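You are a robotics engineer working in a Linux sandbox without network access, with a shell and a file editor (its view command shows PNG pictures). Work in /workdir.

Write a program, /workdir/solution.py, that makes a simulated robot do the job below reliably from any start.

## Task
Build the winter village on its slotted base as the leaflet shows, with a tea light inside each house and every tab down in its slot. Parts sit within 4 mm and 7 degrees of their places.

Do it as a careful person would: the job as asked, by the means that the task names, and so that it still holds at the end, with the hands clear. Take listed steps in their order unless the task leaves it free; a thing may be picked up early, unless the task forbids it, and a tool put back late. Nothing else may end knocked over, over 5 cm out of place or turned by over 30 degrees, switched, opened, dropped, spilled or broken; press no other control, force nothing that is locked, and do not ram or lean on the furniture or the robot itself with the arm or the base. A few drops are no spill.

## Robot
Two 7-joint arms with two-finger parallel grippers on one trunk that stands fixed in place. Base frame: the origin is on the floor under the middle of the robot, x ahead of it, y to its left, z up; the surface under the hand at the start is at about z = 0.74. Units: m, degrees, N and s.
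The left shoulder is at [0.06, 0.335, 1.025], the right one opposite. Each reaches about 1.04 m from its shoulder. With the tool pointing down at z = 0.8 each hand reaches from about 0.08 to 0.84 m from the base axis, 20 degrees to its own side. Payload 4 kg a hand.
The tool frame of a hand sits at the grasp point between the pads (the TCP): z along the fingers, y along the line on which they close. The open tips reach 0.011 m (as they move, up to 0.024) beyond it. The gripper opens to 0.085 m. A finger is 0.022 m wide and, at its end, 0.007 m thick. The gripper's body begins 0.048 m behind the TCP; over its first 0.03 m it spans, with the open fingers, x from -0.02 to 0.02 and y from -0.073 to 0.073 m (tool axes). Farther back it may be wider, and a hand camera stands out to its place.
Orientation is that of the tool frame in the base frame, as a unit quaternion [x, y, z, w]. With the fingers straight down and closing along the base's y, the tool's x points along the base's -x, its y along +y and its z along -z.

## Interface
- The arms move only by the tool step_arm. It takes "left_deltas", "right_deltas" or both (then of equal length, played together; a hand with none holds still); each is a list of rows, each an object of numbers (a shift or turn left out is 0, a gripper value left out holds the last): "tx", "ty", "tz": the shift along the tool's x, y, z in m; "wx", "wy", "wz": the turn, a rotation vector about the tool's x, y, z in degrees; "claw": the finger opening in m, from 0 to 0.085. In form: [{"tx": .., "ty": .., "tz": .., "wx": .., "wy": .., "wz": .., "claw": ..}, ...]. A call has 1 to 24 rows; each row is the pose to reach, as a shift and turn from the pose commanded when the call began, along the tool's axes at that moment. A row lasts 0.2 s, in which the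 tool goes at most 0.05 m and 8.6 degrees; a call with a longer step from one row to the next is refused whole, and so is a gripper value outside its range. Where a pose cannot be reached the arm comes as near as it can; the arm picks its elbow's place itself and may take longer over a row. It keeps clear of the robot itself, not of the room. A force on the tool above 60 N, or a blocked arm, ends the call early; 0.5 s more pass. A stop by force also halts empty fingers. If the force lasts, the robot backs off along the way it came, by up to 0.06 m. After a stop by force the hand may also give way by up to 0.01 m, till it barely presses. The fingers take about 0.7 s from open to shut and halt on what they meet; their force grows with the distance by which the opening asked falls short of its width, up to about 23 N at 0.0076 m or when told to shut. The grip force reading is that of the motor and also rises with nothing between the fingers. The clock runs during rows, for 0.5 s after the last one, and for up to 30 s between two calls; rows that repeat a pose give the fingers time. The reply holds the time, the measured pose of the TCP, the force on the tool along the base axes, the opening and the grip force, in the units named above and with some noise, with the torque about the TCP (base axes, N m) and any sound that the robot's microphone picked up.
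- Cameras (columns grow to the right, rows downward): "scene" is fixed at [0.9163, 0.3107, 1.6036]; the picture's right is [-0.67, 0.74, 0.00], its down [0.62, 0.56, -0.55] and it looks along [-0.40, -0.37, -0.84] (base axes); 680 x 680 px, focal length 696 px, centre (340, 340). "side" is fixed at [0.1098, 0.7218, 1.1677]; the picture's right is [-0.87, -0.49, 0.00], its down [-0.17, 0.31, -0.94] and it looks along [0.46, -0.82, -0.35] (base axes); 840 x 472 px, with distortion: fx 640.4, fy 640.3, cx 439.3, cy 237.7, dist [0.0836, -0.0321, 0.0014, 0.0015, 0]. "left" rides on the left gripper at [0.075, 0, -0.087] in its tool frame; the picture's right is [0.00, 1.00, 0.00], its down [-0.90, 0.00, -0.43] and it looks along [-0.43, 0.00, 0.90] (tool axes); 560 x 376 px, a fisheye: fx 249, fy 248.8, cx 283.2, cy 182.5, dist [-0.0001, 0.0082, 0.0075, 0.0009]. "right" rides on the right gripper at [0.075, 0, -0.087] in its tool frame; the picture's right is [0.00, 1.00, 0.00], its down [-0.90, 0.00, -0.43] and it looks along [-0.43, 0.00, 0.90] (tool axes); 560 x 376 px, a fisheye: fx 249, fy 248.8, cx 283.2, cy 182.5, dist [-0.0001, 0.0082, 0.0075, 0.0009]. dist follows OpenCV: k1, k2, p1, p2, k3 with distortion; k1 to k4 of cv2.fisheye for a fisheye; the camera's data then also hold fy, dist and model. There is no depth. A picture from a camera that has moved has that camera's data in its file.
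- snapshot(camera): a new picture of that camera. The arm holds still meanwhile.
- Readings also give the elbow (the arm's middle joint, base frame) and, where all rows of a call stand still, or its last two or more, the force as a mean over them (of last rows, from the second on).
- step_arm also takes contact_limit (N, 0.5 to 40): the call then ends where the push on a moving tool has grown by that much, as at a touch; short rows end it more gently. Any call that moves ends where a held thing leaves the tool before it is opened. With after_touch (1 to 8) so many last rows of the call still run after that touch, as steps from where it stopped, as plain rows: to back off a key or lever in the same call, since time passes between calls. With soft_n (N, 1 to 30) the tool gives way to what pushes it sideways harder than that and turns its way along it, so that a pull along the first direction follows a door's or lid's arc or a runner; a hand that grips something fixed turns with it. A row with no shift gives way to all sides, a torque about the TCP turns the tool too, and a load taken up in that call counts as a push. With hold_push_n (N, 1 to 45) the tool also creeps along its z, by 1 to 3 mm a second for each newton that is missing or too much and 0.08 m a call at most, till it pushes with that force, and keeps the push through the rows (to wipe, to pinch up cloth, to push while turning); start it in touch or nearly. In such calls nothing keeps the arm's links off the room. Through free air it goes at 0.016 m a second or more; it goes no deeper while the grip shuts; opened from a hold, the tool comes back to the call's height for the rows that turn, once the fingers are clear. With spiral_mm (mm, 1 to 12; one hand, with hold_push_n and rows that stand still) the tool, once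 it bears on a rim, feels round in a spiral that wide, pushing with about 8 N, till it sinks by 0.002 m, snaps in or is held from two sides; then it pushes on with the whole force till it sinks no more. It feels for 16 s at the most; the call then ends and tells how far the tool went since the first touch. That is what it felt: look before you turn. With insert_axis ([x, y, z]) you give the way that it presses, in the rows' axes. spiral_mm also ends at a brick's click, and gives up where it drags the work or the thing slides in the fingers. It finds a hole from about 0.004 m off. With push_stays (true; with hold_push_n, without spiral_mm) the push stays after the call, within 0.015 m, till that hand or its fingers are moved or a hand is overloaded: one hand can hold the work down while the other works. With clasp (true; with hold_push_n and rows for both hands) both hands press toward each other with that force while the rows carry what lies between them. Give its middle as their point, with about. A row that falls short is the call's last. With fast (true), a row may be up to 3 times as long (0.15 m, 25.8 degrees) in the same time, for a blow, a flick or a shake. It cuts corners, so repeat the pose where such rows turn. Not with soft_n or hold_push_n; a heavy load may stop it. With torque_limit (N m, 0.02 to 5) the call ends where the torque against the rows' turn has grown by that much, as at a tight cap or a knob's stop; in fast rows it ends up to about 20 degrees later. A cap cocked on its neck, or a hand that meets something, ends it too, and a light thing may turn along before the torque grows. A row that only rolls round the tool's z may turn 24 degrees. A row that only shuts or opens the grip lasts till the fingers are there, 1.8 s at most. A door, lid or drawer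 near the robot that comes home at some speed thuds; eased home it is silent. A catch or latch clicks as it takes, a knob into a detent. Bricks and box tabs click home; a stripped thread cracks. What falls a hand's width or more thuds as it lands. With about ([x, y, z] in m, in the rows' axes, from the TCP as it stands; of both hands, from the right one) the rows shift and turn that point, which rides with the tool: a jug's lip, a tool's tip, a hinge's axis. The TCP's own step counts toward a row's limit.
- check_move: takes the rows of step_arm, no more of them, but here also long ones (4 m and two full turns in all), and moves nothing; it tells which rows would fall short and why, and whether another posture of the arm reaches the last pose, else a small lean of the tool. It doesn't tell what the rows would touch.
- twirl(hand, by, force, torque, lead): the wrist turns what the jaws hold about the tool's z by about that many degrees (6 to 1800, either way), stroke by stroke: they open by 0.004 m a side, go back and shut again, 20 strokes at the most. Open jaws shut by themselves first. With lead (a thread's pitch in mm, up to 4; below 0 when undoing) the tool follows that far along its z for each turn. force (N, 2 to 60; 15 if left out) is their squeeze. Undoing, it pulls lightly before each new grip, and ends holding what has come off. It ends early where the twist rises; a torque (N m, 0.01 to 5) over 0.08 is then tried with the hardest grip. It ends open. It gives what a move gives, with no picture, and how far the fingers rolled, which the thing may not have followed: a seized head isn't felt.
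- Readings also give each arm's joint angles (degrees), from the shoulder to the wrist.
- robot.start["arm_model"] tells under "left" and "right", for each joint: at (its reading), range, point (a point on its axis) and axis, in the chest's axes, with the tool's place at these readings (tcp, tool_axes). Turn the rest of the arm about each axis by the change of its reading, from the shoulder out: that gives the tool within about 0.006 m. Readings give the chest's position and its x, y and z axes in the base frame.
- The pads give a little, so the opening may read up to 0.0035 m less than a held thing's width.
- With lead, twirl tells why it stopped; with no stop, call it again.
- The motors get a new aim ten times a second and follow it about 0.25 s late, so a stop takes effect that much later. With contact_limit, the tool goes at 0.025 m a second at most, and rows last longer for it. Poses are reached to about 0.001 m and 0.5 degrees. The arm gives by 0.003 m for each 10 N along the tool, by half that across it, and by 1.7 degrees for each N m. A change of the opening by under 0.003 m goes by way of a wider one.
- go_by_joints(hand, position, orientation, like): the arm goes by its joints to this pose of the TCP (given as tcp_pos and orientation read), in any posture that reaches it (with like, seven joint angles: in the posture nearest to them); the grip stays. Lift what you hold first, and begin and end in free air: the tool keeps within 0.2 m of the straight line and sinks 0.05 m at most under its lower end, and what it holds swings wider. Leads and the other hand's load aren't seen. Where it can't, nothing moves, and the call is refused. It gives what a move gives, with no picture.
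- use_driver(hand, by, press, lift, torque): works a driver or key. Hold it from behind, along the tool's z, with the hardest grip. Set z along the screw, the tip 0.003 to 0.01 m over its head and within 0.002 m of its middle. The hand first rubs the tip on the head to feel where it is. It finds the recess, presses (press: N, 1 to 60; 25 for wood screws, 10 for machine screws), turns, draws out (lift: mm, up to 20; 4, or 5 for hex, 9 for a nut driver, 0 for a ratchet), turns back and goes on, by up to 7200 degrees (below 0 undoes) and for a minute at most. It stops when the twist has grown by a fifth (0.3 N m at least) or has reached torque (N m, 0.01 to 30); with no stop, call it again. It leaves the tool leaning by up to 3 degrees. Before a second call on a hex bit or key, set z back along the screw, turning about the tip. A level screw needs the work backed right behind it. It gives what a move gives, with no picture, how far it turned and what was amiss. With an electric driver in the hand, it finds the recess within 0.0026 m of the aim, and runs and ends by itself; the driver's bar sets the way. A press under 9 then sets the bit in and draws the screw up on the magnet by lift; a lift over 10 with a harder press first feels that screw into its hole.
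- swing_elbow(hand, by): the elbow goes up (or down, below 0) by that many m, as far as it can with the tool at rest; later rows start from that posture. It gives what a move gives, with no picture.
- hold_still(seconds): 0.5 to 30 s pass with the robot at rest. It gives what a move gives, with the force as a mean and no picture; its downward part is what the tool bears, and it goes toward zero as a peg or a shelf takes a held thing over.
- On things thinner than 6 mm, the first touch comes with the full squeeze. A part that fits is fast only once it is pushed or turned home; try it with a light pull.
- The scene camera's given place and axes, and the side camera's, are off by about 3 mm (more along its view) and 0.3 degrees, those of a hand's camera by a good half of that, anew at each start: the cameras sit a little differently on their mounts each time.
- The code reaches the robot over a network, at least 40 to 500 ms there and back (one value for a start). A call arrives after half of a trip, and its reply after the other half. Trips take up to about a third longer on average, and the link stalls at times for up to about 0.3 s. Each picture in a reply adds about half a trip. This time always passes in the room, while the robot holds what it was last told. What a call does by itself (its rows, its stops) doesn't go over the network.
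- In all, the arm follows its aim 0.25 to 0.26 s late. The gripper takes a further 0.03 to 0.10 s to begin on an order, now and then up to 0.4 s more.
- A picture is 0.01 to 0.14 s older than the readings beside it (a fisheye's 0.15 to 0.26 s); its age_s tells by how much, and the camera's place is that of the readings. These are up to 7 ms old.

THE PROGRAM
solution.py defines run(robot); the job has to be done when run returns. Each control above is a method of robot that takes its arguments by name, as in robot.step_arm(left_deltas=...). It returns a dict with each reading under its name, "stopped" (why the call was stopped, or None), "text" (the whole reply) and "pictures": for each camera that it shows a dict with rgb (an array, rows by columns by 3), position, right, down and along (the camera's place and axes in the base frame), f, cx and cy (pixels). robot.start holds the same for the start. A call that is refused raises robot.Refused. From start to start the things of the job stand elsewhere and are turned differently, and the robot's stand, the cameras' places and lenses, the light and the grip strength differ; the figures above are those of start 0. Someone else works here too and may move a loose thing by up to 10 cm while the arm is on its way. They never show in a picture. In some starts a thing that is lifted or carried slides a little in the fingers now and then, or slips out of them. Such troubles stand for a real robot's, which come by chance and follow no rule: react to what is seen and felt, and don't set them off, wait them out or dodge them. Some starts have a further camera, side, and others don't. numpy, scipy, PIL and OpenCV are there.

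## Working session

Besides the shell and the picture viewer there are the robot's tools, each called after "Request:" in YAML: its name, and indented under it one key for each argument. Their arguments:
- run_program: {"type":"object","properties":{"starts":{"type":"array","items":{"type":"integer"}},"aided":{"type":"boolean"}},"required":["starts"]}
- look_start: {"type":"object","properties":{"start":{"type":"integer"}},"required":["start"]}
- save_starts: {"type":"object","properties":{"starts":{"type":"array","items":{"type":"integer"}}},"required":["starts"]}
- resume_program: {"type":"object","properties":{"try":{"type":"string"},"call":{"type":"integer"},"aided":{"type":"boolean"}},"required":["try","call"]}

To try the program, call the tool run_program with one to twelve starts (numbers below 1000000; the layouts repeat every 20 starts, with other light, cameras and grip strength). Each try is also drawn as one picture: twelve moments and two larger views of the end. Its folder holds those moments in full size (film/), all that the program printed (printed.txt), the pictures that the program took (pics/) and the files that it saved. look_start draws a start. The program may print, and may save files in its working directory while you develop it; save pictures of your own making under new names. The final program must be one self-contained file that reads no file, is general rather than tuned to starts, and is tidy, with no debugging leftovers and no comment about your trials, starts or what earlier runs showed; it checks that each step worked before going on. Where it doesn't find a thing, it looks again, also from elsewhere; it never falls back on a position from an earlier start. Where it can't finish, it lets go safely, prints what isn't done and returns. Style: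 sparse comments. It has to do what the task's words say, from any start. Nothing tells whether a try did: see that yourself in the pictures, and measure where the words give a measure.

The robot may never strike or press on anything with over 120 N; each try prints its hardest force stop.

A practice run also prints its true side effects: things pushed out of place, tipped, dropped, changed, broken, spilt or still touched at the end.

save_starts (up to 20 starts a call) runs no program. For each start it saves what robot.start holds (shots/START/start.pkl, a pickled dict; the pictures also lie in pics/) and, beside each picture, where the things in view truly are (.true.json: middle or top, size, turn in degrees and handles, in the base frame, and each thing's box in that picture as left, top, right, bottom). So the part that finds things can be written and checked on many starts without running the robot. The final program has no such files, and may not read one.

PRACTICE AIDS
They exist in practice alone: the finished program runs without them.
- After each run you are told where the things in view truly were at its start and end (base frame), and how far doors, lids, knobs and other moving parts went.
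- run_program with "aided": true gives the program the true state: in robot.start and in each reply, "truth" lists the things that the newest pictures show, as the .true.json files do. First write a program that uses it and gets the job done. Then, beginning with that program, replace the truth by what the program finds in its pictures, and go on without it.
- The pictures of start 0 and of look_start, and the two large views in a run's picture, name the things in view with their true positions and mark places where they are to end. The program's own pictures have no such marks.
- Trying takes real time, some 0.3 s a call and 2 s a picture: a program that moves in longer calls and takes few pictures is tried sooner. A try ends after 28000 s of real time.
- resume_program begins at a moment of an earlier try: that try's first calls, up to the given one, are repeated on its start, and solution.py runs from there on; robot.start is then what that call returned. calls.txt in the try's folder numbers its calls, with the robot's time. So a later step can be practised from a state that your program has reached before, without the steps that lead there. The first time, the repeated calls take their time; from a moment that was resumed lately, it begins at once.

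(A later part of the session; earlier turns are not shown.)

```bash
cd /workdir && cat src/b_vision.py
```

```text
# ---------------------------------------------------------------- seeing

# Mean and spread of log(red/green), log(blue/green) and log(green/white), for upright and for lying faces.
PALETTE = [
    (WHITE, (0.02, -0.06, -0.68), (0.035, 0.045, 0.30)), (WHITE, (0.015, -0.025, -0.10), (0.03, 0.04, 0.30)),
    (TEAL, (-0.58, -0.05, -0.75), (0.16, 0.04, 0.35)), (TEAL, (-0.62, -0.01, -0.25), (0.14, 0.035, 0.30)),
    (BLUE, (-0.70, 0.15, -1.15), (0.28, 0.07, 0.40)), (BLUE, (-0.74, 0.20, -0.62), (0.22, 0.05, 0.30)),
    (GREEN, (-0.57, -0.16, -1.15), (0.10, 0.035, 0.30)), (GREEN, (-0.57, -0.12, -0.55), (0.10, 0.03, 0.30)),
    (SAGE, (-0.225, -0.08, -0.80), (0.05, 0.035, 0.30)), (SAGE, (-0.25, -0.03, -0.28), (0.05, 0.03, 0.25)),
    (BROWN, (0.26, -0.41, -1.25), (0.045, 0.08, 0.25)), (BROWN, (0.25, -0.37, -0.72), (0.04, 0.06, 0.22)),
    (WOOD, (0.04, -0.26, -0.55), (0.08, 0.10, 0.45)), (WOOD, (0.145, -0.26, -0.42), (0.04, 0.07, 0.25)),
    (SLATE, (-0.12, 0.00, -0.95), (0.03, 0.025, 0.28)), (DARK, (0.00, 0.00, -2.00), (0.15, 0.20, 0.45))]


class View:
    """A picture with its camera."""

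    def __init__(self, picture, hand=None):
        self.rgb = np.asarray(picture["rgb"], np.float32)
        if hand:
            self.given = hand.pose @ CAMERA
            self.pose = self.given @ hand.mount
        else:
            self.pose = self.given = shift(*picture["position"])
            axes = np.array([picture["right"], picture["down"], picture["along"]]).T
            self.pose[:3, :3] = Rotation.from_matrix(axes).as_matrix()
        self.focal = np.array([picture["f"], picture.get("fy", picture["f"])])
        self.centre = np.array([picture["cx"], picture["cy"]]) - 0.5
        self.fisheye = picture.get("model") == "fisheye"
        self.lens = np.asarray(picture.get("dist", np.zeros(5)))
        self.free = np.zeros(self.rgb.shape[:2], np.uint8)
        self.free[3:-3, 3:-3] = 1
        if hand:
            self.mask_gripper(hand.opening)
        self.colours = self.tones = self.slopes = None

    @property
    def eye(self):
        return self.pose[:3, 3]

    def project(self, points, pose=None):
        pose = self.pose if pose is None else pose
        local = (points - pose[:3, 3]) @ pose[:3, :3]
        radius, k = np.hypot(local[..., 0], local[..., 1]) + 1e-12, self.lens
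        if self.fisheye:
            angle = np.arctan2(radius, local[..., 2])
            square = angle * angle
            image = angle * (1 + square * (k[0] + square * (k[1] + square * (k[2] + square * k[3]))))
        else:
            image = np.minimum(radius / np.maximum(local[..., 2], 1e-6), 1.5)
            image = image * (1 + k[0] * image ** 2 + k[1] * image ** 4)
        return local[..., :2] * (image / radius)[..., None] * self.focal + self.centre

    def mask_gripper(self, opening):
        rows, columns = np.indices(self.free.shape)
        self.free[np.hypot(columns - self.centre[0], rows - self.centre[1]) > 1.09 * self.focal[0]] = 0
        tool = self.given @ inverse(CAMERA)
        for frame, outline, low, high in gripper_shape(round(opening / MM)).prisms[:7]:
            corners = np.vstack([lifted(outline, low[2]), lifted(outline, high[2])])
            pixels = self.project(apply(tool @ inverse(frame), corners))
            cv2.fillConvexPoly(self.free, cv2.convexHull(np.round(pixels).astype(np.int32)), 0)
        self.free = cv2.erode(self.free, np.ones((7, 7), np.uint8))

    def develop(self, white):
        """Sorts the pixels by colour and finds the edges, given what white looks like here."""
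        image = self.rgb / np.float32(white)
        smooth = cv2.GaussianBlur(image, (0, 0), 0.7)
        logs = np.log(smooth + 0.01)
        features = np.dstack([logs[..., 0] - logs[..., 1], logs[..., 2] - logs[..., 1], logs[..., 1]])
        likely = np.zeros(self.free.shape + (DARK + 1,), np.float32)
        for colour, mean, spread in PALETTE:
            likely[..., colour] += (1 + (((features - np.float32(mean)) / np.float32(spread)) ** 2).sum(-1) / 8) ** -5.5
        self.colours = likely / (likely.max(-1, keepdims=True) + 0.003)
        self.tones = np.sqrt(smooth + 0.02)
        dx, dy = (cv2.Sobel(self.tones, cv2.CV_32F, *order, scale=1 / 8) for order in ((1, 0), (0, 1)))
        strength = (dx * dx + dy * dy).sum(-1)
        # Twice the edge's angle, so that both of its polarities count alike.
        slopes = np.dstack([(dx * dx - dy * dy).sum(-1), 2 * (dx * dy).sum(-1)])
        self.slopes = slopes / (cv2.dilate(strength, np.ones((3, 3), np.uint8)) + 0.01 ** 2)[..., None]
        return self

    def cell(self, pixels):
        height, width = self.free.shape
        return (np.clip(pixels[..., 1] + 0.5, 0, height - 1).astype(int),
                np.clip(pixels[..., 0] + 0.5, 0, width - 1).astype(int))

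    def sees(self, points, bodies):
        seen = self.free[self.cell(self.project(points))] > 0
        seen[seen] = in_sight(self.eye, points[seen], bodies)
        return seen

    def covered(self, bodies):
        mask = np.zeros_like(self.free)
        for body in bodies:
            cv2.fillConvexPoly(mask, cv2.convexHull(self.project(body.skin).astype(np.int32)), 1)
        return cv2.dilate(mask, np.ones((5, 5), np.uint8)) > 0

    def facing(self, poses, points, normals):
        eyes = np.einsum("nij,ni->nj", poses[:, :3, :3], self.eye - poses[:, :3, 3])
        return (eyes @ normals.T - (points * normals).sum(1)) / length(eyes)[:, None]

    def pixels(self, poses, points):
        return self.project(points @ poses[:, :3, :3].transpose(0, 2, 1) + poses[:, None, :3, 3])

    def edge_pixels(self, poses, edges):
        """Where edge samples fall, their outward normals in the picture, and how plainly they show."""
        points, inward, own, other = edges.transpose(1, 0, 2)
        shown = np.clip(2.5 * self.facing(poses, points, own) - 0.3, 0, 1) * (self.facing(poses, points, other) < 0.12)
        pixels = self.pixels(poses, points)
        along = unit(self.pixels(poses, points + np.cross(inward, own) * MM) - pixels)
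        return pixels, along[..., ::-1] * (-1, 1), shown

    def match(self, shape, pose, others, reach):
        """Finds each visible edge sample in the picture, up to reach pixels across its edge."""
        pixels, normals, plain = (a[0] for a in self.edge_pixels(pose[None], shape.edges))
        shown = plain > 0
        shown[shown] = self.sees(apply(pose, shape.edges[shown, 0]), others + [Body(shape, pose)])
        pixels, normals, colours = pixels[shown], normals[shown], shape.edge_colours[shown]
        if not shown.any():
            return np.zeros((0, 3)), pixels, normals, np.zeros(0)
        offsets = np.arange(-reach - 2, reach + 2.1, 0.5)
        line = (pixels[:, None] + normals[:, None] * offsets[:, None]).astype(np.float32)
        profile = cv2.remap(self.tones, line, None, cv2.INTER_CUBIC) ** 2
        step = length(profile[:, 5:-3] - profile[:, 3:-5])
        own = self.colours[(*self.cell(line), colours[:, None])]
        merit = np.sqrt(step) * (0.1 + own[:, :-8]) * (1 - 0.6 * own[:, 8:])
        merit *= np.exp(-0.5 * (offsets[4:-4] / reach) ** 2) * self.free[self.cell(line[:, 4:-4])]
        peak = (step[:, 1:-1] >= step[:, :-2]) & (step[:, 1:-1] > step[:, 2:])
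        merit = merit[:, 1:-1] * peak
        rows, best = np.arange(len(pixels)), merit.argmax(1)
        before, top, after = (step[rows, best + k] for k in range(3))
        offset = offsets[best + 5] + 0.25 * (before - after) / np.minimum(before - 2 * top + after, -1e-9)
        weight = np.minimum(merit[rows, best] / 0.15, 1) * (top > 0.012) * plain[shown]
        good = weight > 0.1
        return (shape.edges[shown, 0][good], (pixels + normals * offset[:, None])[good], normals[good], weight[good])


def likeness(shape, poses, views, others=None, every=1):
    """How well the pictures bear out each pose, from 0 to 1; others may hide parts of the first pose."""
    faces, colours, edges = shape.faces[::every], shape.face_colours[::every], shape.edges[::every]
    totals = np.zeros((4, len(poses)))
    for view in views:
        cells = view.cell(view.pixels(poses, faces[:, 0]))
        weight = np.clip(view.facing(poses, faces[:, 0], faces[:, 1]) * 2.5 - 0.3, 0, 1) * view.free[cells]
        pixels, normals, shown = view.edge_pixels(poses, edges)
        shown = shown * view.free[view.cell(pixels)]
        if others is not None:
            bodies = others + [Body(shape, poses[0])]
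            for flags, points in ((weight[0], faces[:, 0]), (shown[0], edges[:, 0])):
                flags[flags > 0] *= view.sees(apply(poses[0], points[flags > 0]), bodies)
        slopes = view.slopes[view.cell(pixels)]
        nx, ny = normals[..., 0], normals[..., 1]
        aligned = np.maximum(slopes[..., 0] * (nx * nx - ny * ny) + slopes[..., 1] * 2 * nx * ny, 0)
        totals += [(view.colours[(*cells, colours)] * weight).sum(1), weight.sum(1),
                   (aligned * shown).sum(1), shown.sum(1)]
    # A pose of which little shows is not borne out, however well that little fits.
    colour, outline = totals[::2] / np.hypot(totals[1::2], [[0.16 * len(faces)], [0.06 * len(edges)]])
    return np.sqrt(colour * (0.05 + outline))


def solve(errors, weights, start, spread):
    """Robust least squares on pixel errors, with each unknown held to zero by its spread."""
    x, spread = start.copy(), np.asarray(spread, float)
    for scale in (2.0, 1.0, 0.6, 0.6):
        error = errors(x)
        slope = np.stack([(errors(x + step) - error) / 0.01 for step in np.eye(len(x)) * 0.01], 1)
        weighted = slope.T * (weights / (1 + (error / scale) ** 2))
        x -= np.linalg.solve(weighted @ slope + np.diag(spread ** -2), weighted @ error + x / spread ** 2)
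    return x


def refine(shape, pose, views, others, spread, pivot=np.eye(4), reaches=(5, 3, 2)):
    """Moves a pose onto the edges in the pictures; spread (mm, degrees) is its freedom about pivot."""
    x, before, after = np.zeros(6), pose @ pivot, inverse(pivot)
    for reach in reaches:
        found = [view.match(shape, before @ twist(x) @ after, others, reach) for view in views]

        def errors(x):
            moved = before @ twist(x) @ after
            return np.concatenate([((view.project(apply(moved, points)) - pixels) * normals).sum(1)
                                   for view, (points, pixels, normals, _) in zip(views, found)])
        x = solve(errors, np.concatenate([f[3] for f in found]), x, spread)
    return before @ twist(x) @ after


def calibrate(base, views):
    """Finds the base's pose together with how a hand's camera sits on its mount."""
    x = np.zeros(12)
    for reach in (10, 5, 2.5, 2):
        for view in views:
            view.pose = view.given @ twist(x[6:])
        found = [view.match(base.shape, base.pose @ twist(x[:6]), [], reach) for view in views]

        def errors(x):
            pose, mount = base.pose @ twist(x[:6]), twist(x[6:])
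            return np.concatenate([((view.project(apply(pose, points), view.given @ mount) - pixels) * normals).sum(1)
                                   for view, (points, pixels, normals, _) in zip(views, found)])
        x = solve(errors, np.concatenate([f[3] for f in found]), x, [9, 9, 5, 0.01, 0.01, 3, 2, 2, 2, 0.3, 0.3, 0.3])
    for view in views:
        view.pose = view.given @ twist(x[6:])
    return base.pose @ twist(x[:6]), twist(x[6:])


def climb(kind, poses, views, freedom, rounds):
    """Keeps the likeliest poses and jiggles each towards a better likeness, round by round."""
    every = 1 + len(kind.shape.edges) // 150
    scores = np.concatenate([likeness(kind.shape, batch, views, every=every)
                             for batch in np.array_split(poses, 1 + len(poses) // 1500)])
    for keep, size in rounds:
        poses = poses[np.argsort(-scores)[:keep]]
        steps = twist(RANDOM.normal(size=(24, 6)) * freedom * size * np.linspace(0, 1, 24)[:, None] ** 0.3)
        trials = poses[:, None] @ shift(*kind.middle) @ steps @ shift(*-kind.middle)
        scores = likeness(kind.shape, trials.reshape(-1, 4, 4), views, every=every).reshape(len(poses), -1)
        poses, scores = trials[np.arange(len(poses)), scores.argmax(1)], scores.max(1)
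    return poses[np.argsort(-scores)]


def fitted_poses(kind, guess, views, others):
    """Poses that fit the pictures, near a guess but turned any way, each after its likeness."""
    turns = [turn(z=yaw) @ turn(x=90 * (kind.form == "card")) for yaw in RANDOM.uniform(0, 360, 1500)]
    turns = np.vstack([turns, twist(np.c_[np.zeros((9000, 3)), Rotation.random(9000, RANDOM).as_rotvec(degrees=True)])])
    turns[:, :3, 3] = apply(guess, kind.middle) + RANDOM.normal(size=(len(turns), 3)) * 0.006
    rounds = [(96, 1), (64, 0.9), (48, 0.7), (32, 0.6), (24, 0.45), (16, 0.3), (12, 0.2)]
    poses = climb(kind, turns @ shift(*-kind.middle), views, [5, 5, 5, 10, 10, 10], rounds)
    poses = [refine(kind.shape, pose, views, others, [3, 3, 3, 5, 5, 5], shift(*kind.middle), (4, 2, 2))
             for pose in (guess, *poses[:8])]
    return [(likeness(kind.shape, pose[None], views, others)[0], pose) for pose in poses]


def ground_grid(xs, ys, z):
    return np.stack(np.broadcast_arrays(xs[:, None], ys, z), -1)


def find_base(shape, view):
    """The white base on its dark mat in a single picture, and its likeness."""
    steps, pitch = np.arange(-120, 121), 0.005
    pattern = np.pad(np.ones((29, 61), np.float32), 6)
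    found = []
    for yaw in range(-90, 90, 4):
        frame = shift(0.5, 0, TABLE_TOP + (MAT_HEIGHT + BASE_HEIGHT) * MM) @ turn(z=yaw)
        grid = apply(frame, ground_grid(steps * pitch, steps * pitch, 0))
        cells = view.cell(view.project(grid))
        scores = cv2.matchTemplate(view.rgb[cells][..., 2].copy(), pattern, cv2.TM_CCOEFF_NORMED)
        scores *= cv2.blur(view.free[cells].astype(np.float32), pattern.shape[::-1])[20:-20, 36:-36]
        row, column = np.unravel_index(scores.argmax(), scores.shape)
        found.append((scores.max(), placed_at(frame, grid[row + 20, column + 36])))
    pose = max(found, key=lambda f: f[0])[1]
    view.develop(np.percentile(view.rgb[view.cell(view.project(apply(pose, shape.faces[:, 0])))], 65, 0) + 1)
    poses = [refine(shape, pose @ turn(z=yaw), [view], [], [9, 9, 1, 0.01, 0.01, 3], reaches=(8, 4, 2))
             for yaw in (0, 180)]
    scores = likeness(shape, np.array(poses), [view])
    return poses[scores.argmax()], scores.max()
```

```bash
cd /workdir && cat src/c_arm.py
```

```text
# ---------------------------------------------------------------- moving

UPPER_ARM, FOREARM = 0.421, 0.314


def tool_pose(x, y, z, yaw, tilt_x=0.0, tilt_y=0.0):
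    return shift(x, y, z) @ turn(tilt_x, tilt_y) @ turn(z=yaw) @ turn(y=180)


def eased(rows):
    """Fractions of a move that would take so many rows at full speed, starting and ending gently."""
    for n in range(1, 1000):
        speeds = np.minimum(np.minimum(np.arange(1, n + 1), np.arange(n, 0, -1) - 0.6) / 3, 1)
        if speeds.sum() >= rows:
            return speeds.cumsum() / speeds.sum()


class Hand:
    def __init__(self, robot, name, readings):
        self.robot, self.name, self.readings = robot, name, readings
        self.side = 1 if name == "left" else -1
        self.shoulder = np.add(readings["chest position"], robot.start["arm_model"][name]["point"][1])
        self.aim, self.mount = self.pose, np.eye(4)
        self.part = self.hold = self.mate = None
        self.width, self.failed = 0.0, []

    @property
    def pose(self):
        pose = shift(*self.readings[f"{self.name}_tcp_pos"])
        pose[:3, :3] = Rotation.from_quat(self.readings[f"{self.name}_orientation"]).as_matrix()
        return pose

    @property
    def opening(self):
        return float(np.clip(self.readings[f"{self.name}_opening"], 0, 0.085))

    @property
    def body(self):
        return Body(gripper_shape(round(self.opening / MM)), self.pose)

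    @property
    def grip(self):
        return Grip(inverse(self.hold), self.width)

    @contextmanager
    def attempt(self, pose):
        """Makes the hand shy of a pose at which it runs into trouble."""
        try:
            yield
        except Trouble:
            self.failed.append(pose)
            raise

    def state(self, pose):
        """The arguments of tool_pose, with the yaw unwound into this wrist's range."""
        x, up = pose[:3, 0], -pose[:3, 2]
        level = x[:2] - up[:2] * x[2] / (1 + up[2] + 1e-9)
        yaw = np.degrees(np.arctan2(-level[1], -level[0]))
        tilt = unit(np.array([-up[1], up[0]])) * angle_between(up, UP)
        return np.array([*pose[:3, 3], self.side * ((self.side * yaw + 20) % 360 - 20), *tilt])

    def strain(self, pose, height=0.0):
        """How awkward a pose is for the arm, also when raised to a height; infinite if out of reach."""
        wrist = pose[:3, 3] - 0.31 * pose[:3, 2] - self.shoulder
        spans = length(np.array([wrist, wrist + UP * max(height - pose[2, 3], 0)]))
        stretch, tilt = abs(spans - 0.492).max(), angle_between(pose[:3, 2], -UP)
        failures = sum(abs(pose - failed).max() < 0.3 and length((pose - failed)[:3, 3]) < 0.04
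                       for failed in self.failed)
        if stretch > 0.23 or tilt > 95 or wrist[0] < 0.05 or failures > 2:
            return np.inf
        # The wrist's bend and roll follow from the forearm's direction, with the elbow up and a little out.
        along, share = wrist / spans[0], (spans[0] ** 2 + FOREARM ** 2 - UPPER_ARM ** 2) / (2 * spans[0] * FOREARM)
        elbow = unit(unit(UP - along * along[2]) + 0.27 * self.side * np.array([-along[1], along[0], 0]))
        x, y, z = (along * share - elbow * np.sqrt(1 - share ** 2)) @ pose[:3, :3]
        roll = abs(np.degrees(np.arctan2(y, x)))
        if roll > 140 - 0.6 * tilt or not -0.2 < z < 0.92:
            return np.inf
        return max(stretch - 0.19, 0) * 40 + (roll / 105) ** 2 + tilt / 20 + failures ** 2

    def rows(self, poses, claw=None):
        rows = []
        for step in inverse(self.aim) @ np.array(poses):
            row = dict(zip(("tx", "ty", "tz", "wx", "wy", "wz"), np.r_[step[:3, 3], rotvec(step)].tolist()))
            rows.append(row if claw is None else dict(row, claw=float(min(claw, 0.085))))
        return {f"{self.name}_deltas": rows}

    def path(self, waypoints, step, angle=8.0, spacing=eased):
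        legs, start = [], self.state(self.aim)
        for end in map(self.state, waypoints):
            change = end - start
            rows = max(length(change[:3]) / step, (abs(change[3]) + length(change[4:])) / angle)
            if rows > 0.002:
                legs.append([tool_pose(*(start + change * share)) for share in spacing(rows)])
            start = end
        return legs

    def can_follow(self, *waypoints):
        legs = self.path(waypoints, 0.5, 100, lambda rows: np.linspace(0, 1, int(rows) + 2)[1:])
        try:
            reply = self.robot.check_move(**self.rows(sum(legs, [self.aim])))
        except self.robot.Refused:
            return False
        return not any("fall short" in key for key in reply)

    def take(self, reply):
        self.readings.update(reply)
        stopped = reply["stopped"] or ""
        if stopped or any("out of reach" in key for key in reply):
            self.aim = self.pose
        self.check_load()
        self.mate.check_load()
        return stopped

    def check_load(self):
        if self.part:
            self.part.pose = self.pose @ self.hold
            if self.opening < min(self.width - 0.0015, 0.7 * self.width):
                part, self.part = self.part, None
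                raise Trouble(f"the {part.kind.name} slipped out of the fingers")

    def play(self, poses, claw=None, **options):
        """One call of step_arm; returns why it was stopped, if it was."""
        rows, self.aim = self.rows(poses, claw), poses[-1]
        return self.take(self.robot.step_arm(**rows, **options))

    def move(self, *waypoints, step=0.045, claw=None, rest=1):
        calls = [[]]
        for leg in self.path(waypoints, step) + [[waypoints[-1]] * rest]:
            if len(calls[-1]) + len(leg) > 24 >= len(leg):
                calls.append([])
            for pose in leg:
                if len(calls[-1]) == 24:
                    calls.append([])
                calls[-1].append(pose)
        for poses in calls:
            stopped = self.play(poses, claw)
            if stopped or length((self.pose - poses[-1])[:3, 3]) > 0.02 or self.aim is not poses[-1]:
                self.aim = self.pose
                raise Trouble(f"the {self.name} arm did not get there: {stopped or 'out of reach'}")

    def swing(self, pose):
        """Goes by the joints, if possible into a posture with the elbow up and out."""
        goal = dict(hand=self.name, position=pose[:3, 3].tolist(),
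                    orientation=Rotation.from_matrix(pose[:3, :3]).as_quat().tolist())
        for posture in dict(like=[-25.0, 20.0, -35.0, 90.0, 12.0, 78.0, 160 - self.side * self.state(pose)[3]]), {}:
            with suppress(self.robot.Refused):
                reply, self.aim = self.robot.go_by_joints(**goal, **posture), pose
                if not self.take(reply):
                    return
        raise Trouble(f"the {self.name} arm finds no way to where it is needed")

    def settle(self, target, point, tolerance=0.0004):
        """Trims the pose until a point that rides with the tool is where the target has it."""
        for _ in range(4):
            error = apply(target, point) - apply(self.pose, point)
            if length(error[:2]) < tolerance and abs(error[2]) < 2 * tolerance:
                return
            self.play([shift(*0.8 * error) @ self.aim] * 2)

    def feel(self, way, limit, step=0.002):
        """Goes along a way until the push has grown by limit; tells whether it did."""
        count = int(np.ceil(length(way) / step))
        poses = [shift(*(way * (k + 1) / count)) @ self.aim for k in range(count)]
        return any(self.play(poses[k:k + 24], contact_limit=limit) for k in range(0, count, 24))

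    def wiggle(self):
        """Presses down while rocking across the grip."""
        poses = [self.aim @ shift(y=step * MM) for step in (0.7, 0.7, -0.7, -0.7, 1.3, 1.3, -1.3, -1.3, 0, 0)]
        self.play(poses, hold_push_n=8)
        self.aim = self.pose

    def spiral(self):
        down = (-UP @ self.aim[:3, :3]).tolist()
        self.play([self.aim] * 10, hold_push_n=9, spiral_mm=3, insert_axis=down)
        self.aim = self.pose

    def grasp(self, part, grip):
        self.play([self.aim] * 2, claw=0)
        if not grip.width - min(0.004, grip.width / 2) < self.opening < grip.width + 0.004:
            raise Trouble(f"the fingers did not close on the {part.kind.name}")
        # The pads centre and square the part; only its offset in their plane remains.
        pads = shift(z=0.015)
        offset = inverse(self.pose @ pads) @ part.pose @ grip.pose @ pads
        self.hold = pads @ shift(offset[0, 3], 0, offset[2, 3]) @ turn(y=rotvec(offset)[1]) @ inverse(grip.pose @ pads)
        self.part, self.width = part, grip.width

    def release(self):
        self.part = None
        self.play([self.aim] * 2, claw=self.opening + 0.008)


# ---------------------------------------------------------------- gripping

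class Grip:
    """A pose of the tool on a part. Flush finger tips may touch what the part lies on."""

    def __init__(self, pose, width, cost=0.0, flush=False):
        self.pose, self.width, self.cost, self.flush = pose, width, cost, flush


def grip_at(tips, width, *details):
    return Grip(tips @ turn(y=180) @ shift(z=-tip_reach(width)), width, *details)


@lru_cache(maxsize=None)
def top_grips(kind):
    """The grips from above by which a part can be set in its place."""
    grips, leans = [], range(-42, 43, 7)
    if kind.form == "card":
        pad = ground_grid(np.arange(-10, 11, 2), np.arange(1, 30, 2), 0).reshape(-1, 3)[:, [0, 2, 1]] * MM
        for offset, depth, lean in product(range(-16, 17, 4), (40, 25, 20, 15, 11), leans):
            tips = shift(offset * MM, 0, kind.height - depth * MM) @ turn(y=lean)
            area = 4 * (outline_distance(kind.outline, apply(tips, pad)[:, ::2] / MM) < 0).sum()
            if area > 70:
                cost = abs(lean) / 14 + abs(offset) / 16 + max(300 / area, 1) + abs(1 - 25 / depth) - 1
                grips += [grip_at(tips @ turn(z=yaw), 0.003, cost) for yaw in (0, 180)]
    elif kind.form == "roof":
        for yaw, depth, lean in product(range(0, 360, 90), (14, 11), leans):
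            tips = shift(z=kind.height - depth * MM) @ turn(z=yaw) @ turn(y=lean)
            grips.append(grip_at(tips, 0.014, abs(lean) / 14 + (14 - depth) / 4 + 0.3 * (yaw % 180 == 0)))
    else:
        for yaw, height, lean in product(range(0, 360, 15), (7.5, 10), leans):
            tips = shift(z=height * MM) @ turn(z=yaw) @ turn(y=lean) @ shift(x=-8 * MM * np.sin(np.radians(lean)))
            grips.append(grip_at(tips, 0.036, abs(lean) / 10 + (height - 7.5) / 3))
    return grips


def pinches(kind, frame, depths):
    """Grips from all round the y of a frame that meet the part on opposite sides."""
    for angle in range(0, 360, 18):
        approach = shift(*kind.middle) @ frame @ turn(y=angle)
        points = apply(inverse(approach), kind.shape.rims) / MM
        for offset in range(-42, 43, 7):
            core, pad, around = (points[abs(points[:, 0] - offset) < half] for half in (8, 11, 13))
            if not len(core) or np.ptp(around[:, 1]) > min(np.ptp(core[:, 1]) + 1, 74):
                continue
            low, high = pad[:, 1].min(), pad[:, 1].max()
            sides = [pad[abs(pad[:, 1] - y) < 0.4, ::2] for y in (low, high)]
            for depth in depths:
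                tip = min(side[:, 1].max() for side in sides) - depth
                a, b = (side[side[:, 1] > tip] for side in sides)
                skew = length(a[:, None] - b).min() / (high - low)
                if skew < 0.12:
                    patch = max(length(np.ptp(side, axis=0)) for side in (a, b))
                    cost = 6 / depth + 6 / (patch + 1) + length(a.mean(0) + b.mean(0)) / 50 + 20 * skew
                    tips = approach @ shift(offset * MM, (low + high) / 2 * MM, tip * MM)
                    yield from (grip_at(tips @ turn(z=yaw), (high - low) * MM, cost, depth < 4) for yaw in (0, 180))


@lru_cache(maxsize=None)
def other_grips(kind):
    """Grips for taking a part up however it lies, to be passed to the other hand."""
    if kind.form == "card":
        ways = [(np.eye(4), (12, 18))] + [(turn(y=yaw) @ turn(z=90), (3, 6, 11)) for yaw in range(0, 180, 10)]
    elif kind.form == "roof":
        ways = [(turn(z=yaw), (8, 14, 22)) for yaw in (0, 90)]
    else:
        ways = [(turn(z=yaw), (7, 12)) for yaw in np.arange(0, 180, 22.5)]
    return [grip for way in ways for grip in pinches(kind, *way) if kind.form == "card" or grip.width > 0.01]
```

```bash
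cd /workdir && cat src/d_bench.py
```

```text
# ---------------------------------------------------------------- the bench

LIKE = 0.5
APPROACH = 0.034
TRIES = 10


def nearest(views, point, count):
    return sorted((view for view in views if view.sees(point[None], [])[0]),
                  key=lambda view: length(view.eye - point))[:count]


class Part(Body):
    def __init__(self, kind, pose):
        super().__init__(kind.shape, pose)
        self.kind, self.place = kind, None

    @property
    def centre(self):
        return apply(self.pose, self.kind.middle)


class Bench:
    """What is known of the things on the table, and how the hands get about over them."""

    def __init__(self, robot):
        readings = dict(robot.start)
        self.robot, self.hands = robot, [Hand(robot, name, readings) for name in ("left", "right")]
        self.base, self.mat, self.table = Body(base_shape()), Body(mat_shape()), Body(table_shape())
        self.leaflet = Body(leaflet_shape())
        self.steps, self.parts, self.lost, self.moving = leaflet_steps(), [], [], None
        self.hands[0].mate, self.hands[1].mate = self.hands[::-1]

    @property
    def holder(self):
        return next((hand for hand in self.hands if hand.part), None)

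    def bodies(self, *without):
        return [body for body in [self.base, self.mat] + self.parts if body not in without]

    def missing(self):
        kinds = [kind for kind, _ in self.steps]
        for part in self.parts:
            kinds.remove(part.kind)
        return kinds

    def spares(self, kind):
        return [part for part in self.parts if part.kind is kind and part.place is None]

    def forget(self, part):
        self.parts.remove(part)
        self.lost, part.place = [part], None

    def ceiling(self):
        return max(body.skin[:, 2].max() for body in self.bodies(*(hand.part for hand in self.hands))) + 0.015

    def raised(self, hand, pose):
        """The pose, lifted till the hand and its load are over everything."""
        points = gripper_shape(10).skin
        if hand.part:
            points = np.vstack([points, apply(hand.hold, hand.part.shape.skin)])
        ceiling = max(self.ceiling(), self.base.pose[2, 3] + 0.09)
        return shift(z=max(ceiling - apply(pose, points)[:, 2].min(), 0)) @ pose

    def travel(self, hand, target, claw=None):
        """Goes up, across and down; failing that by way of an easy posture, or else by the joints."""
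        start, end = self.raised(hand, hand.aim), self.raised(hand, target)
        x, y, z, yaw, *tilt = hand.state(start)
        detours = [tool_pose(x, y, z, 165 * hand.side, *tilt), tool_pose(x, y, z, yaw)]
        for route in [[]] + [[self.raised(hand, detour)] for detour in detours]:
            if hand.can_follow(start, *route, end, target):
                return hand.move(start, *route, end, target, claw=claw, rest=4)
        hand.move(placed_at(start, (x, y, max(z, self.ceiling() + 0.17))))
        hand.swing(shift(z=0.05) @ end)
        hand.move(end, target, claw=claw, rest=4)

    def rest_pose(self, hand, aside=0.0):
        y = max(hand.side * self.mat.pose[1, 3] + 0.40, aside)
        return tool_pose(0.42, hand.side * y, self.mat.pose[2, 3] + 0.2, 90 * hand.side, -30 * hand.side)

    def go(self, hand, target, claw=None):
        """Travels to a pose once the other hand is out of the way."""
        other = hand.mate
        needed = max(other.side * pose[1, 3] for pose in (hand.aim, target, target @ shift(z=-0.25))) + 0.28
        if other.side * other.aim[1, 3] < needed - 0.01:
            self.travel(other, self.rest_pose(other, needed))
        self.travel(hand, target, claw)

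    def look(self, hand):
        """A picture from a hand, white-balanced on the base and the mat."""
        view = View(self.robot.snapshot(camera=hand.name)["pictures"][hand.name], hand)
        if length((hand.pose - hand.aim)[:3, 3]) > 0.0025 or length(rotvec(inverse(hand.pose) @ hand.aim)) > 0.8:
            hand.aim = hand.pose
        whites = [np.full((3, 3), 210.0)]
        for body, colour, shade in ((self.base, WHITE, 1.0), (self.mat, SLATE, (0.365, 0.413, 0.414))):
            points = apply(body.pose, body.shape.faces[body.shape.face_colours == colour, 0])
            points = points[view.sees(points, self.bodies() + [hand.mate.body])]
            whites.append(view.rgb[view.cell(view.project(points))] / shade + 0.1)
        whites = np.vstack(whites)
        return view.develop(np.median(whites / whites[:, 1:2], 0) * np.median(whites[:, 1]))

    def look_from(self, hand, pose, claw=None):
        self.go(hand, pose, claw)
        return self.look(hand)

    def stations(self, hand, point):
        """Tool poses over everything from which the hand's camera has a point in view, with their costs."""
        for yaw, tilt in product(range(30, 241, 30), ((0, 0), (22, 0), (-22, 0), (0, 22), (0, -22))):
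            pose = self.raised(hand, tool_pose(*point + 0.07 * UP, yaw * hand.side, *tilt))
            camera = pose @ CAMERA
            for across in (-36, -18, 0, 18, 36):
                ray = (camera @ turn(x=12) @ turn(y=across))[:3, 2]
                way = point - camera[:3, 3]
                station = shift(*way - ray * way[2] / ray[2]) @ pose
                change = hand.state(station) - hand.state(hand.aim)
                cost = hand.strain(station) + 8 * length(change[:3]) + abs(change[3]) / 90
                clear = all(self.leaflet.distance(apply(station, [-back * UP]), room) >= room
                            for back, room in ((0, 0.07), (0.11, 0.12)))
                if clear and cost < np.inf:
                    yield station, cost

    def look_at(self, hand, body, count=2):
        """Pictures of a body from the sides that show it best."""
        points, normals = body.shape.faces[::1 + len(body.shape.faces) // 50].transpose(1, 0, 2)
        points, normals = apply(body.pose, points), normals @ body.pose[:3, :3].T
        middle, others, options, views = points.mean(0), self.bodies(body, self.mat), [], []
        for station, cost in self.stations(hand, middle):
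            eye = apply(station, CAMERA[:3, 3])
            shown = np.clip(2.5 * normals @ unit(eye - middle) - 0.3, 0, 1) * in_sight(eye, points, others)
            options.append([(0.01 + shown.mean()) / length(eye - middle) * 0.87 ** cost, station, unit(eye - middle)])
        while options and len(views) < count:
            _, station, side = max(options, key=lambda option: option[0])
            views.append(self.look_from(hand, station, 0.085))
            for option in options:
                option[0] *= min(angle_between(side, option[2]) / 45, 1)
        if not views:
            raise Trouble(f"the {hand.name} hand cannot get a view")
        return views

    def hand_near(self, point):
        return min(self.hands, key=lambda hand: min((cost for _, cost in self.stations(hand, point)), default=np.inf))

    def over_mat(self, hand, x, y, z, yaw, tilt_x=0.0, tilt_y=0.0):
        """A tool pose over the kit, given for the left hand and mirrored for the right."""
        return tool_pose(*apply(self.mat.pose, (x, hand.side * y, z)), hand.side * yaw, hand.side * tilt_x, tilt_y)

    def find_kit(self):
        hands = {hand.name: hand for hand in self.hands}
        found = [find_base(self.base.shape, View(picture, hands.get(name)))
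                 for name, picture in self.robot.start["pictures"].items()]
        for hand in self.hands:
            hand.swing(tool_pose(0.42, 0.36 * hand.side, TABLE_TOP + 0.32, 90 * hand.side))
        for hand, x in product(self.hands, (0.45, 0.6)):
            if max(score for _, score in found) < LIKE:
                home = hand.aim
                hand.move(tool_pose(x, 0.12 * hand.side, TABLE_TOP + 0.34, 180 * hand.side))
                picture = self.robot.snapshot(camera=hand.name)["pictures"][hand.name]
                found.append(find_base(self.base.shape, View(picture, hand)))
                hand.move(home)
        pose, score = max(found, key=lambda f: f[1])
        if score < LIKE:
            raise Trouble("the base is nowhere to be seen")
        self.base.pose = self.mat.pose = self.table.pose = pose

    def calibrate(self, hand):
        stations = [(0, 0.07, 0.10, 90, -25), (0.01, 0.03, 0.05, 90), (-0.01, 0.02, 0.06, 180),
                    (-0.03, 0.02, 0.10, 200, 0, -20), (0, -0.02, 0.05, 265)]
        self.go(hand, self.over_mat(hand, *stations[0]), 0.085)
        views = [self.look(hand)]
        for station in stations[1:]:
            hand.move(self.over_mat(hand, *station), rest=4)
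            views.append(self.look(hand))
        pose, hand.mount = calibrate(self.base, views)
        if likeness(self.base.shape, pose[None], views, [])[0] < LIKE:
            raise Trouble(f"the {hand.name} camera does not show the base")
        self.base.pose = self.mat.pose = self.table.pose = pose
        return views

    def find_leaflet(self, views):
        foot = self.mat.pose @ on_base(0, 0, -BASE_HEIGHT - MAT_HEIGHT, 0)
        poses = foot @ twist(list(product(range(140, 290, 8), range(-120, 121, 30), [0], [0], [0], range(-24, 25, 3))))
        pose = poses[likeness(self.leaflet.shape, poses, views, every=3).argmax()]
        self.leaflet.pose = refine(self.leaflet.shape, pose, views, self.bodies(), [5, 15, 0.1, 0.01, 0.01, 2])

    def survey(self, hand):
        stations = [(-0.10, 0.05, 0.2, 200), (0.05, 0.10, 0.19, 180), (0.08, 0.29, 0.17, 180), (-0.13, 0.29, 0.18, 50)]
        return [self.look_from(hand, self.over_mat(hand, *station), 0.085) for station in stations]

    def find_racked(self, views):
        kinds = [kind for kind in self.missing() if kind.form == "card"]
        trials = twist([(x, 0, 0, lean, 0, 0) for x in (0, -2, 2, -4, 4) for lean in (0, -2, 2)])
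        racks = [self.mat.pose @ on_base(x, y, -BASE_HEIGHT, 90) for x, y in RACKS]
        racks = [rack @ trials for rack in racks if all(length((rack - p.pose)[:3, 3]) > 0.02 for p in self.parts)]
        if not kinds or not racks:
            return
        near = [nearest(views, poses[0, :3, 3], 4) for poses in racks]
        scores = {kind: np.array([likeness(kind.shape, *rack) for rack in zip(racks, near)]) for kind in set(kinds)}
        table = np.array([scores[kind] for kind in kinds])
        found = {rack: Part(kinds[k], racks[rack][table[k, rack].argmax()])
                 for k, rack in zip(*linear_sum_assignment(-table.max(2)))}
        self.parts += found.values()
        for rack, part in found.items():
            if self.update(part, near[rack]) < LIKE - 0.32:
                self.parts.remove(part)

    def racked(self, part):
        local = inverse(self.mat.pose) @ part.pose
        return part.kind.form == "card" and local[2, 2] > 0.99 and abs(local[2, 3] + BASE_HEIGHT * MM) < 0.003

    def fills(self, part, place):
        off, middle = inverse(self.base.pose @ place) @ part.pose, part.kind.middle
        square = part.kind.form == "light" or abs(off[1, 1]) > np.cos(np.radians(6))
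        return square and angle_between(off[:3, 2], UP) < 6 and length(apply(off, middle) - middle) < 0.0035

    def update(self, part, views):
        """Fits a part to new pictures; returns its likeness."""
        spread = [3, 1, 0.2, 1.5, 0.3, 0.7] if self.racked(part) else [4, 4, 2, 4, 4, 4]
        part.pose = refine(part.shape, part.pose, views, self.bodies(part), spread, reaches=(4, 2, 2))
        return likeness(part.shape, part.pose[None], views, self.bodies(part))[0]

    def spots(self, colour, views, count):
        """Places on and around the mat that show a colour which no known thing accounts for."""
        grid = np.stack([ground_grid(np.arange(-0.39, 0.3, 0.006), np.arange(-0.6, 0.6, 0.006), z)
                         for z in (-0.016, -0.005, 0.008, 0.03, 0.06)], 2)
        points = apply(self.mat.pose, grid).reshape(-1, 3)
        votes, seen = np.zeros(len(points)), np.full(len(points), 1.0)
        known = [self.base, self.leaflet] + self.parts
        for view in views:
            cells = view.cell(view.project(points))
            clear = (length(points - view.eye) < 0.5) & ~view.covered(b for b in known if colour in b.shape.face_colours)[cells]
            clear[clear] = view.sees(points[clear], known)
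            votes += clear * view.colours[(*cells, colour)]
            seen += clear
        share = cv2.blur((votes / seen).reshape(grid.shape[:3]), (5, 5)).ravel()
        spots = []
        while len(spots) < count and share.max() > 0.15:
            peak = points[share.argmax()]
            around = (length(points - peak) < 0.035) * share ** 4
            spots.append(around @ points / around.sum())
            share[length((points - peak)[:, :2]) < 0.045] = 0
        return spots

    def rests(self, part):
        """Tells whether a part could lie as it was fitted; a flat card is set level with what bears it."""
        firm, skin = [self.base, self.mat, self.table], part.skin
        gap = min(body.distance(skin, 0.01) for body in firm)
        if gap > 0.003 and part.clear_of(self.parts, 0.003) or not part.clear_of(self.parts, -0.002):
            return False
        if gap < -0.003:
            above = skin[part.shape.skin[:, 2] > TAB * MM]
            return part.pose[2, 2] > 0.85 and min(body.distance(above, 0.01) for body in firm) > -0.002
        if gap < 0.003 and part.kind.form == "card" and abs(part.pose[2, 1]) > 0.95:
            part.pose = shift(z=-gap - 0.0003) @ part.pose
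        return True

    def find_loose(self, views):
        """Looks for the missing parts wherever their colours show, and where they last were."""
        fits = []
        for colour in {kind.colour for kind in self.missing()}:
            kinds = [kind for kind in self.missing() if kind.colour == colour]
            guesses = [part for part in self.lost if part.kind in kinds]
            guesses += [Part(kind, shift(*spot - kind.middle)) for spot in self.spots(colour, views, len(kinds) + 2)
                        for kind in set(kinds)]
            for guess in guesses:
                near = nearest(views, guess.centre, 3)
                if len(near) > 1:
                    fits += [(score, Part(guess.kind, pose))
                             for score, pose in fitted_poses(guess.kind, guess.pose, near, self.bodies())]
        for score, part in sorted(fits, key=lambda fit: -fit[0]):
            apart = all(length(part.centre - other.centre) > 0.012 for other in self.parts if other.kind is part.kind)
            if part.kind in self.missing() and score > LIKE and apart and self.rests(part):
                self.parts.append(part)
        return fits

    def locate(self, hand, part):
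        """Looks closely at a part, and around it if it is not in its rack or place."""
        views = self.look_at(hand, part)
        if self.update(part, views) > LIKE - 0.1:
            if self.racked(part) if part.place is None else self.fills(part, part.place):
                return part
        self.forget(part)
        known = list(self.parts)
        self.find_loose(views)
        found = [spare for spare in self.spares(part.kind) if spare not in known]
        if not found:
            raise Trouble(f"the {part.kind.name} is not where it was")
        return found[0]

    def look_around(self, point):
        area = Body(Shape(6).paint(circle(50), 0, 1, WHITE), shift(*point[:2], self.base.pose[2, 3] + 0.002))
        with suppress(Trouble):
            self.find_loose(self.look_at(self.hand_near(area.pose[:3, 3]), area, 3))

    def seek(self, kind):
        """Looks for a missing part where it last was, then all over the mat, then closely at likely spots."""
        for part in self.lost:
            if part.kind is kind:
                self.look_around(part.centre)
        if kind in self.missing():
            views = [view for hand in self.hands for view in self.survey(hand)]
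            self.find_loose(views)
            for spot in self.spots(kind.colour, views, 4):
                if kind in self.missing():
                    self.look_around(spot)
            self.find_racked(views)

    def take_stock(self):
        self.find_kit()
        close, views = [], []
        for hand in self.hands:
            close += self.calibrate(hand)
            views += self.survey(hand)
        self.find_leaflet(close[::2] + views)
        self.find_racked(views)
        self.find_loose(views)
```

```bash
cd /workdir && cat src/e_job.py
```

```text
# ---------------------------------------------------------------- planning

def cheapest(options, limit=np.inf):
    return [option[1:] for option in sorted(options, key=lambda option: option[0]) if option[0] < limit]


class Planner:
    """Finds the grips and hand-overs that bring a part to its place."""

    def __init__(self, bench, part, place):
        self.bench, self.part, self.finals = bench, part, {}
        self.others, self.high = bench.bodies(part) + [bench.table, bench.leaflet], bench.ceiling() + 0.02
        self.goals = [bench.base.pose @ place @ turn(z=yaw) for yaw in range(0, 360, part.kind.period)]

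    def room_for(self, pose, grip, rooms=(0.017, 0.009), margin=0.0025):
        """The first of the rooms by which the fingers can open round the part without touching anything."""
        tool = pose @ grip.pose @ shift(z=-0.0038 * grip.flush)
        back = tool @ shift(z=-0.025)
        for room in rooms:
            shut, wide = (gripper_shape(round(min(width, 0.085) / MM)) for width in (grip.width, grip.width + room))
            way = [Body(wide, tool), Body(shut, tool), Body(wide, tool @ shift(z=-0.012)), Body(wide, back),
                   Body(shut, shift(z=0.02) @ tool), Body(wide, shift(z=0.03) @ back)]
            if all(body.clear_of(self.others, margin) for body in way):
                if way[0].clear_of([Body(self.part.shape, pose)], 0.001):
                    return room
        return None

    def deliveries(self, offers, margin=0.0018):
        """Of the offers (cost, hand, grip), those that can set the part in its place, the least awkward first."""
        options = [(cost + hand.strain(goal @ grip.pose, self.high + grip.pose[2, 3]), hand, grip, goal)
                   for cost, hand, grip in offers if cost < np.inf for goal in self.goals]
        return ((hand, grip, goal) for hand, grip, goal in cheapest(options, 11)
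                if self.room_for(goal, grip, [0.008], margin))

    def goal_for(self, hand, grip):
        by_edges = self.part.kind.form == "card" and grip.width > 0.01
        return None if by_edges else next((goal for _, _, goal in self.deliveries([(0, hand, grip)], 0.001)), None)

    def meeting(self, giver, held, grip):
        """The pose of the part in which the other hand can take it by a grip, if there is one."""
        a, b = held.pose[:3, 2], grip.pose[:3, 2]
        bodies = [Body(gripper_shape(round(g.width / MM) + room), g.pose) for room in (0, 11) for g in (held, grip)]
        if angle_between(a, b) < 65 or not all(body.clear_of(bodies[1::2], 0.005) for body in bodies[::2]):
            return None
        frame = np.eye(4)
        frame[:3, :3] = Rotation.align_vectors([(0, -giver.side, 0), -UP], [a - b, a + b + 0.01])[0].as_matrix()
        frame = frame @ shift(*-(held.pose + grip.pose)[:3, 3] / 2)
        poses = [shift(0.42, 0, self.high + 0.12) @ turn(y=pitch) @ frame for pitch in range(0, 360, 20)]
        options = cheapest((giver.strain(p @ held.pose) + giver.mate.strain(p @ grip.pose), p) for p in poses)
        return options[0][0] if options else None

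    def relay(self, giver, held, twice=False):
        """How the other hand takes the part over, to set it in its place or else to pass it back."""
        taker, kind = giver.mate, self.part.kind
        if taker not in self.finals:
            offers = [(grip.cost, taker, grip) for grip in top_grips(kind)]
            self.finals[taker] = dict.fromkeys(grip for _, grip, _ in islice(self.deliveries(offers), 120))
        for grip in sorted(other_grips(kind), key=lambda grip: grip.cost)[:200] if twice else self.finals[taker]:
            pose = self.meeting(giver, held, grip)
            if pose is not None and (not twice or self.relay(taker, grip)):
                return grip, pose
        return None

    def offers(self, grips):
        part = self.part
        rise = self.high - part.skin[:, 2].min()
        tools = [(grip, part.pose @ grip.pose) for grip in grips]
        return [(grip.cost + hand.strain(tool, tool[2, 3] + rise) - 4 * hand.side * part.centre[1], hand, grip)
                for grip, tool in tools if tool[2, 2] < -0.35 for hand in self.bench.hands]

    def pickup(self):
        """The hand, the grip and the fingers' room for taking the part up, if it can be."""
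        grips = top_grips(self.part.kind)
        for hand, grip, _ in self.deliveries(self.offers(grips)):
            if room := self.room_for(self.part.pose, grip):
                return hand, grip, room
        options = cheapest(self.offers(grips + other_grips(self.part.kind)))
        options = ((hand, grip, self.room_for(self.part.pose, grip)) for hand, grip in options)
        options = list(islice((option for option in options if option[2]), 40))
        for twice, (hand, grip, room) in product((False, True), options):
            if self.goal_for(hand, grip) is not None or self.relay(hand, grip, twice):
                return hand, grip, room
        return None


# ---------------------------------------------------------------- the job

class Builder(Bench):
    def close_on(self, hand, part, grip):
        """From just short of a grip, feels forward and shuts the fingers."""
        tool = part.pose @ grip.pose
        hand.settle(tool @ shift(z=-APPROACH), (APPROACH + 0.024) * UP, 0.0008)
        if hand.feel(APPROACH * tool[:3, 2], 5, 0.004):
            raise Trouble(f"the fingers met something on the way to the {part.kind.name}")
        if grip.flush:
            hand.settle(tool, 0.024 * UP)
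        hand.grasp(part, grip)

    def fetch(self, kind, place):
        if kind in self.missing():
            self.seek(kind)
        target = (self.base.pose @ place)[:3, 3]
        for part in sorted(self.spares(kind), key=lambda part: (self.racked(part), length(part.centre - target))):
            plan = Planner(self, part, place).pickup()
            self.moving = part = self.locate(plan[0] if plan else self.hand_near(part.centre), part)
            if plan := Planner(self, part, place).pickup():
                hand, grip, room = plan
                with hand.attempt(part.pose @ grip.pose):
                    self.go(hand, part.pose @ grip.pose @ shift(z=-APPROACH), grip.width + room)
                    self.close_on(hand, part, grip)
                hand.move(shift(z=0.015) @ hand.aim, step=0.008)
                return
        raise Trouble(f"no hand can take the {kind.name}" if self.spares(kind) else f"no {kind.name} is to be seen")

    def inspect(self, hand):
        """Shows the held part to the other hand, to learn just how it sits in the fingers."""
        part, watcher = hand.part, hand.mate
        yaw = 135 if part.kind.form == "light" else 180
        self.go(hand, shift(z=0.02) @ self.raised(hand, self.over_mat(hand, -0.08, 0.02, 0, yaw)))
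        post = tool_pose(0, 0, 0, 90 * watcher.side, -58 * watcher.side) @ CAMERA
        self.travel(watcher, placed_at(post, part.centre + (0, 0.19 * watcher.side, 0.11)) @ inverse(CAMERA), 0.085)
        views = [self.look(watcher), self.look(hand)]
        tips = hand.pose @ shift(z=0.015)
        slides = twist(list(product(range(-9, 10, 2), [0], range(-6, 15, 2), [0], range(-20, 21, 4), [0])))
        poses = tips @ slides @ inverse(tips) @ part.pose
        poses = [refine(part.shape, pose, views, [hand.body], [0.5, 0.1, 0.5, 0.03, 0.5, 0.03], inverse(pose) @ tips)
                 for pose in (part.pose, poses[likeness(part.shape, poses, views, every=2).argmax()])]
        fits = [(likeness(part.shape, pose[None], views, [hand.body])[0] - 0.04 * k, pose) for k, pose in enumerate(poses)]
        if max(score for score, _ in fits) < LIKE + 0.05:
            fits += [(score - 0.15, pose) for score, pose in fitted_poses(part.kind, part.pose, views, [hand.body])]
        score, part.pose = max(fits, key=lambda fit: fit[0])
        hand.hold = inverse(hand.pose) @ part.pose
        if score < LIKE - 0.2:
            self.put_down(hand)
            raise Trouble(f"the {part.kind.name} is not seen in the fingers")
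        return [score for score, _ in fits[:2]] + [score]

    def hand_over(self, giver, grip, meeting):
        part, taker = giver.part, giver.mate
        with giver.attempt(meeting @ giver.grip.pose):
            self.go(giver, meeting @ giver.grip.pose)
            tool = part.pose @ grip.pose
            self.travel(taker, tool @ shift(z=-0.1), grip.width + 0.014)
            taker.move(tool @ shift(z=-APPROACH), step=0.02, rest=2)
            self.close_on(taker, part, grip)
        self.let_go(giver)

    def find_base_again(self, hand):
        self.base.pose = refine(self.base.shape, self.base.pose, [self.look(hand)], self.bodies(self.base),
                                [4, 4, 0.05, 0.01, 0.01, 1.5], reaches=(9, 4, 2))
        for part in self.parts:
            if part.place is not None:
                part.pose = self.base.pose @ part.place

    def seat(self, hand, place):
        part, entry = hand.part, hand.part.kind.entry + 0.002

        def target(height, aside=0.0):
            return self.base.pose @ place @ shift(0, aside, height) @ hand.grip.pose

        def proud():
            return (hand.pose - target(0))[2, 3]
        aside = next((way for way in (0, 0.003, -0.003)
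                      if Body(part.shape, target(entry + 0.003, way) @ hand.hold).clear_of(self.bodies(part), 0.002)), 0)
        self.go(hand, target(entry + 0.018, aside))
        if hand.feel(-0.015 * UP, 4, 0.004):
            raise Trouble(f"the {part.kind.name} met something over its place")
        hand.move(target(entry + 0.003, aside), rest=2)
        self.find_base_again(hand)
        hand.move(target(entry), step=0.003)
        hand.settle(target(entry), hand.hold[:3, 3])
        for remedy in hand.wiggle, hand.spiral if hand.failed else hand.wiggle:
            hand.feel(-UP * (proud() + 0.006), 6)
            if proud() > 0.002:
                remedy()
            if proud() < 0.002:
                return
        hand.move(target(entry + 0.003), step=0.005)
        raise Trouble(f"the {part.kind.name} did not go down into its place")

    def let_go(self, hand):
        hand.release()
        back = hand.aim @ shift(z=-0.08 if hand.mate.part else -0.025)
        hand.move(back, self.raised(hand, back), step=0.02)

    def put_down(self, hand):
        """Sets what a hand holds on the freest spot of the mat."""
        taken = apply(inverse(self.mat.pose), np.vstack([body.skin for body in self.bodies(hand.part)]))
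        taken = taken[taken[:, 2] > (2 - BASE_HEIGHT) * MM, :2]
        spots = [((x, y * hand.side), self.raised(hand, self.over_mat(hand, x, y, 0, 150)))
                 for x, y in product(np.arange(-0.16, 0.05, 0.02), np.arange(-0.1, 0.33, 0.02))]
        self.go(hand, max(spots, key=lambda spot: length(taken - spot[0]).min() - 0.01 * hand.strain(spot[1]))[1])
        hand.feel(UP * (TABLE_TOP - hand.part.skin[:, 2].min()), 3, 0.005)
        self.let_go(hand)

    def deliver(self, place):
        part = self.holder.part
        for _ in range(4):
            hand = self.holder
            self.inspect(hand)
            planner = Planner(self, part, place)
            goal = planner.goal_for(hand, hand.grip)
            if goal is not None:
                with hand.attempt(goal @ hand.grip.pose):
                    self.seat(hand, inverse(self.base.pose) @ goal)
                self.let_go(hand)
                return self.confirm(hand, part, place)
            relay = planner.relay(hand, hand.grip) or planner.relay(hand, hand.grip, True)
            if not relay:
                break
            self.hand_over(hand, *relay)
        self.put_down(self.holder)
        raise Trouble(f"the {part.kind.name} had to be put down")

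    def confirm(self, hand, part, place):
        part.place = place
        self.moving = part = self.locate(hand, part)
        if not self.fills(part, place):
            raise Trouble(f"the {part.kind.name} does not sit in its place")
        self.moving, part.place, part.pose = None, place, self.base.pose @ place

    def recover(self):
        for hand in self.hands:
            if not hand.part:
                with suppress(Trouble):
                    self.let_go(hand)
        if self.moving in self.parts and not self.holder:
            self.forget(self.moving)

    def install(self, kind, place):
        for hand in self.hands:
            hand.failed.clear()
        for _ in range(TRIES):
            try:
                if not self.holder:
                    self.fetch(kind, place)
                return self.deliver(place)
            except Trouble as trouble:
                print(f"Setback: {trouble}.")
                self.recover()
        raise Trouble(f"the {kind.name} could not be brought to its place")

    def open_steps(self):
        return [(kind, place) for kind, place in self.steps if not any(part.place is place for part in self.parts)]

    def review(self):
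        """Checks once more the parts that a later step could have shifted."""
        views = [self.look_from(hand, self.over_mat(hand, *station), 0.085) for hand in self.hands
                 for station in ((-0.11, 0.16, 0.15, 90), (0.02, 0.24, 0.15, 90, -20))]
        for part in [part for part in self.parts if not part.kind.enclosed]:
            if self.update(part, views) < LIKE - 0.1 or not self.fills(part, part.place):
                with suppress(Trouble):
                    self.confirm(self.hand_near(part.centre), part, part.place)

    def build(self):
        self.take_stock()
        for _ in range(3):
            for step in self.open_steps():
                self.install(*step)
            self.review()
            if not self.open_steps():
                return

    def stand_back(self):
        if self.holder:
            with suppress(Trouble):
                self.put_down(self.holder)
        for hand in self.hands:
            with suppress(Trouble):
                self.travel(hand, self.rest_pose(hand))


def run(robot):
    builder = Builder(robot)
    try:
        builder.build()
    except (Trouble, robot.Refused) as trouble:
        print(f"Stopping: {trouble}.")
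    builder.stand_back()
    undone = [kind.name for kind, _ in builder.open_steps()]
    print(f"Not in place: {', '.join(undone)}." if undone else "The village is built.")
```

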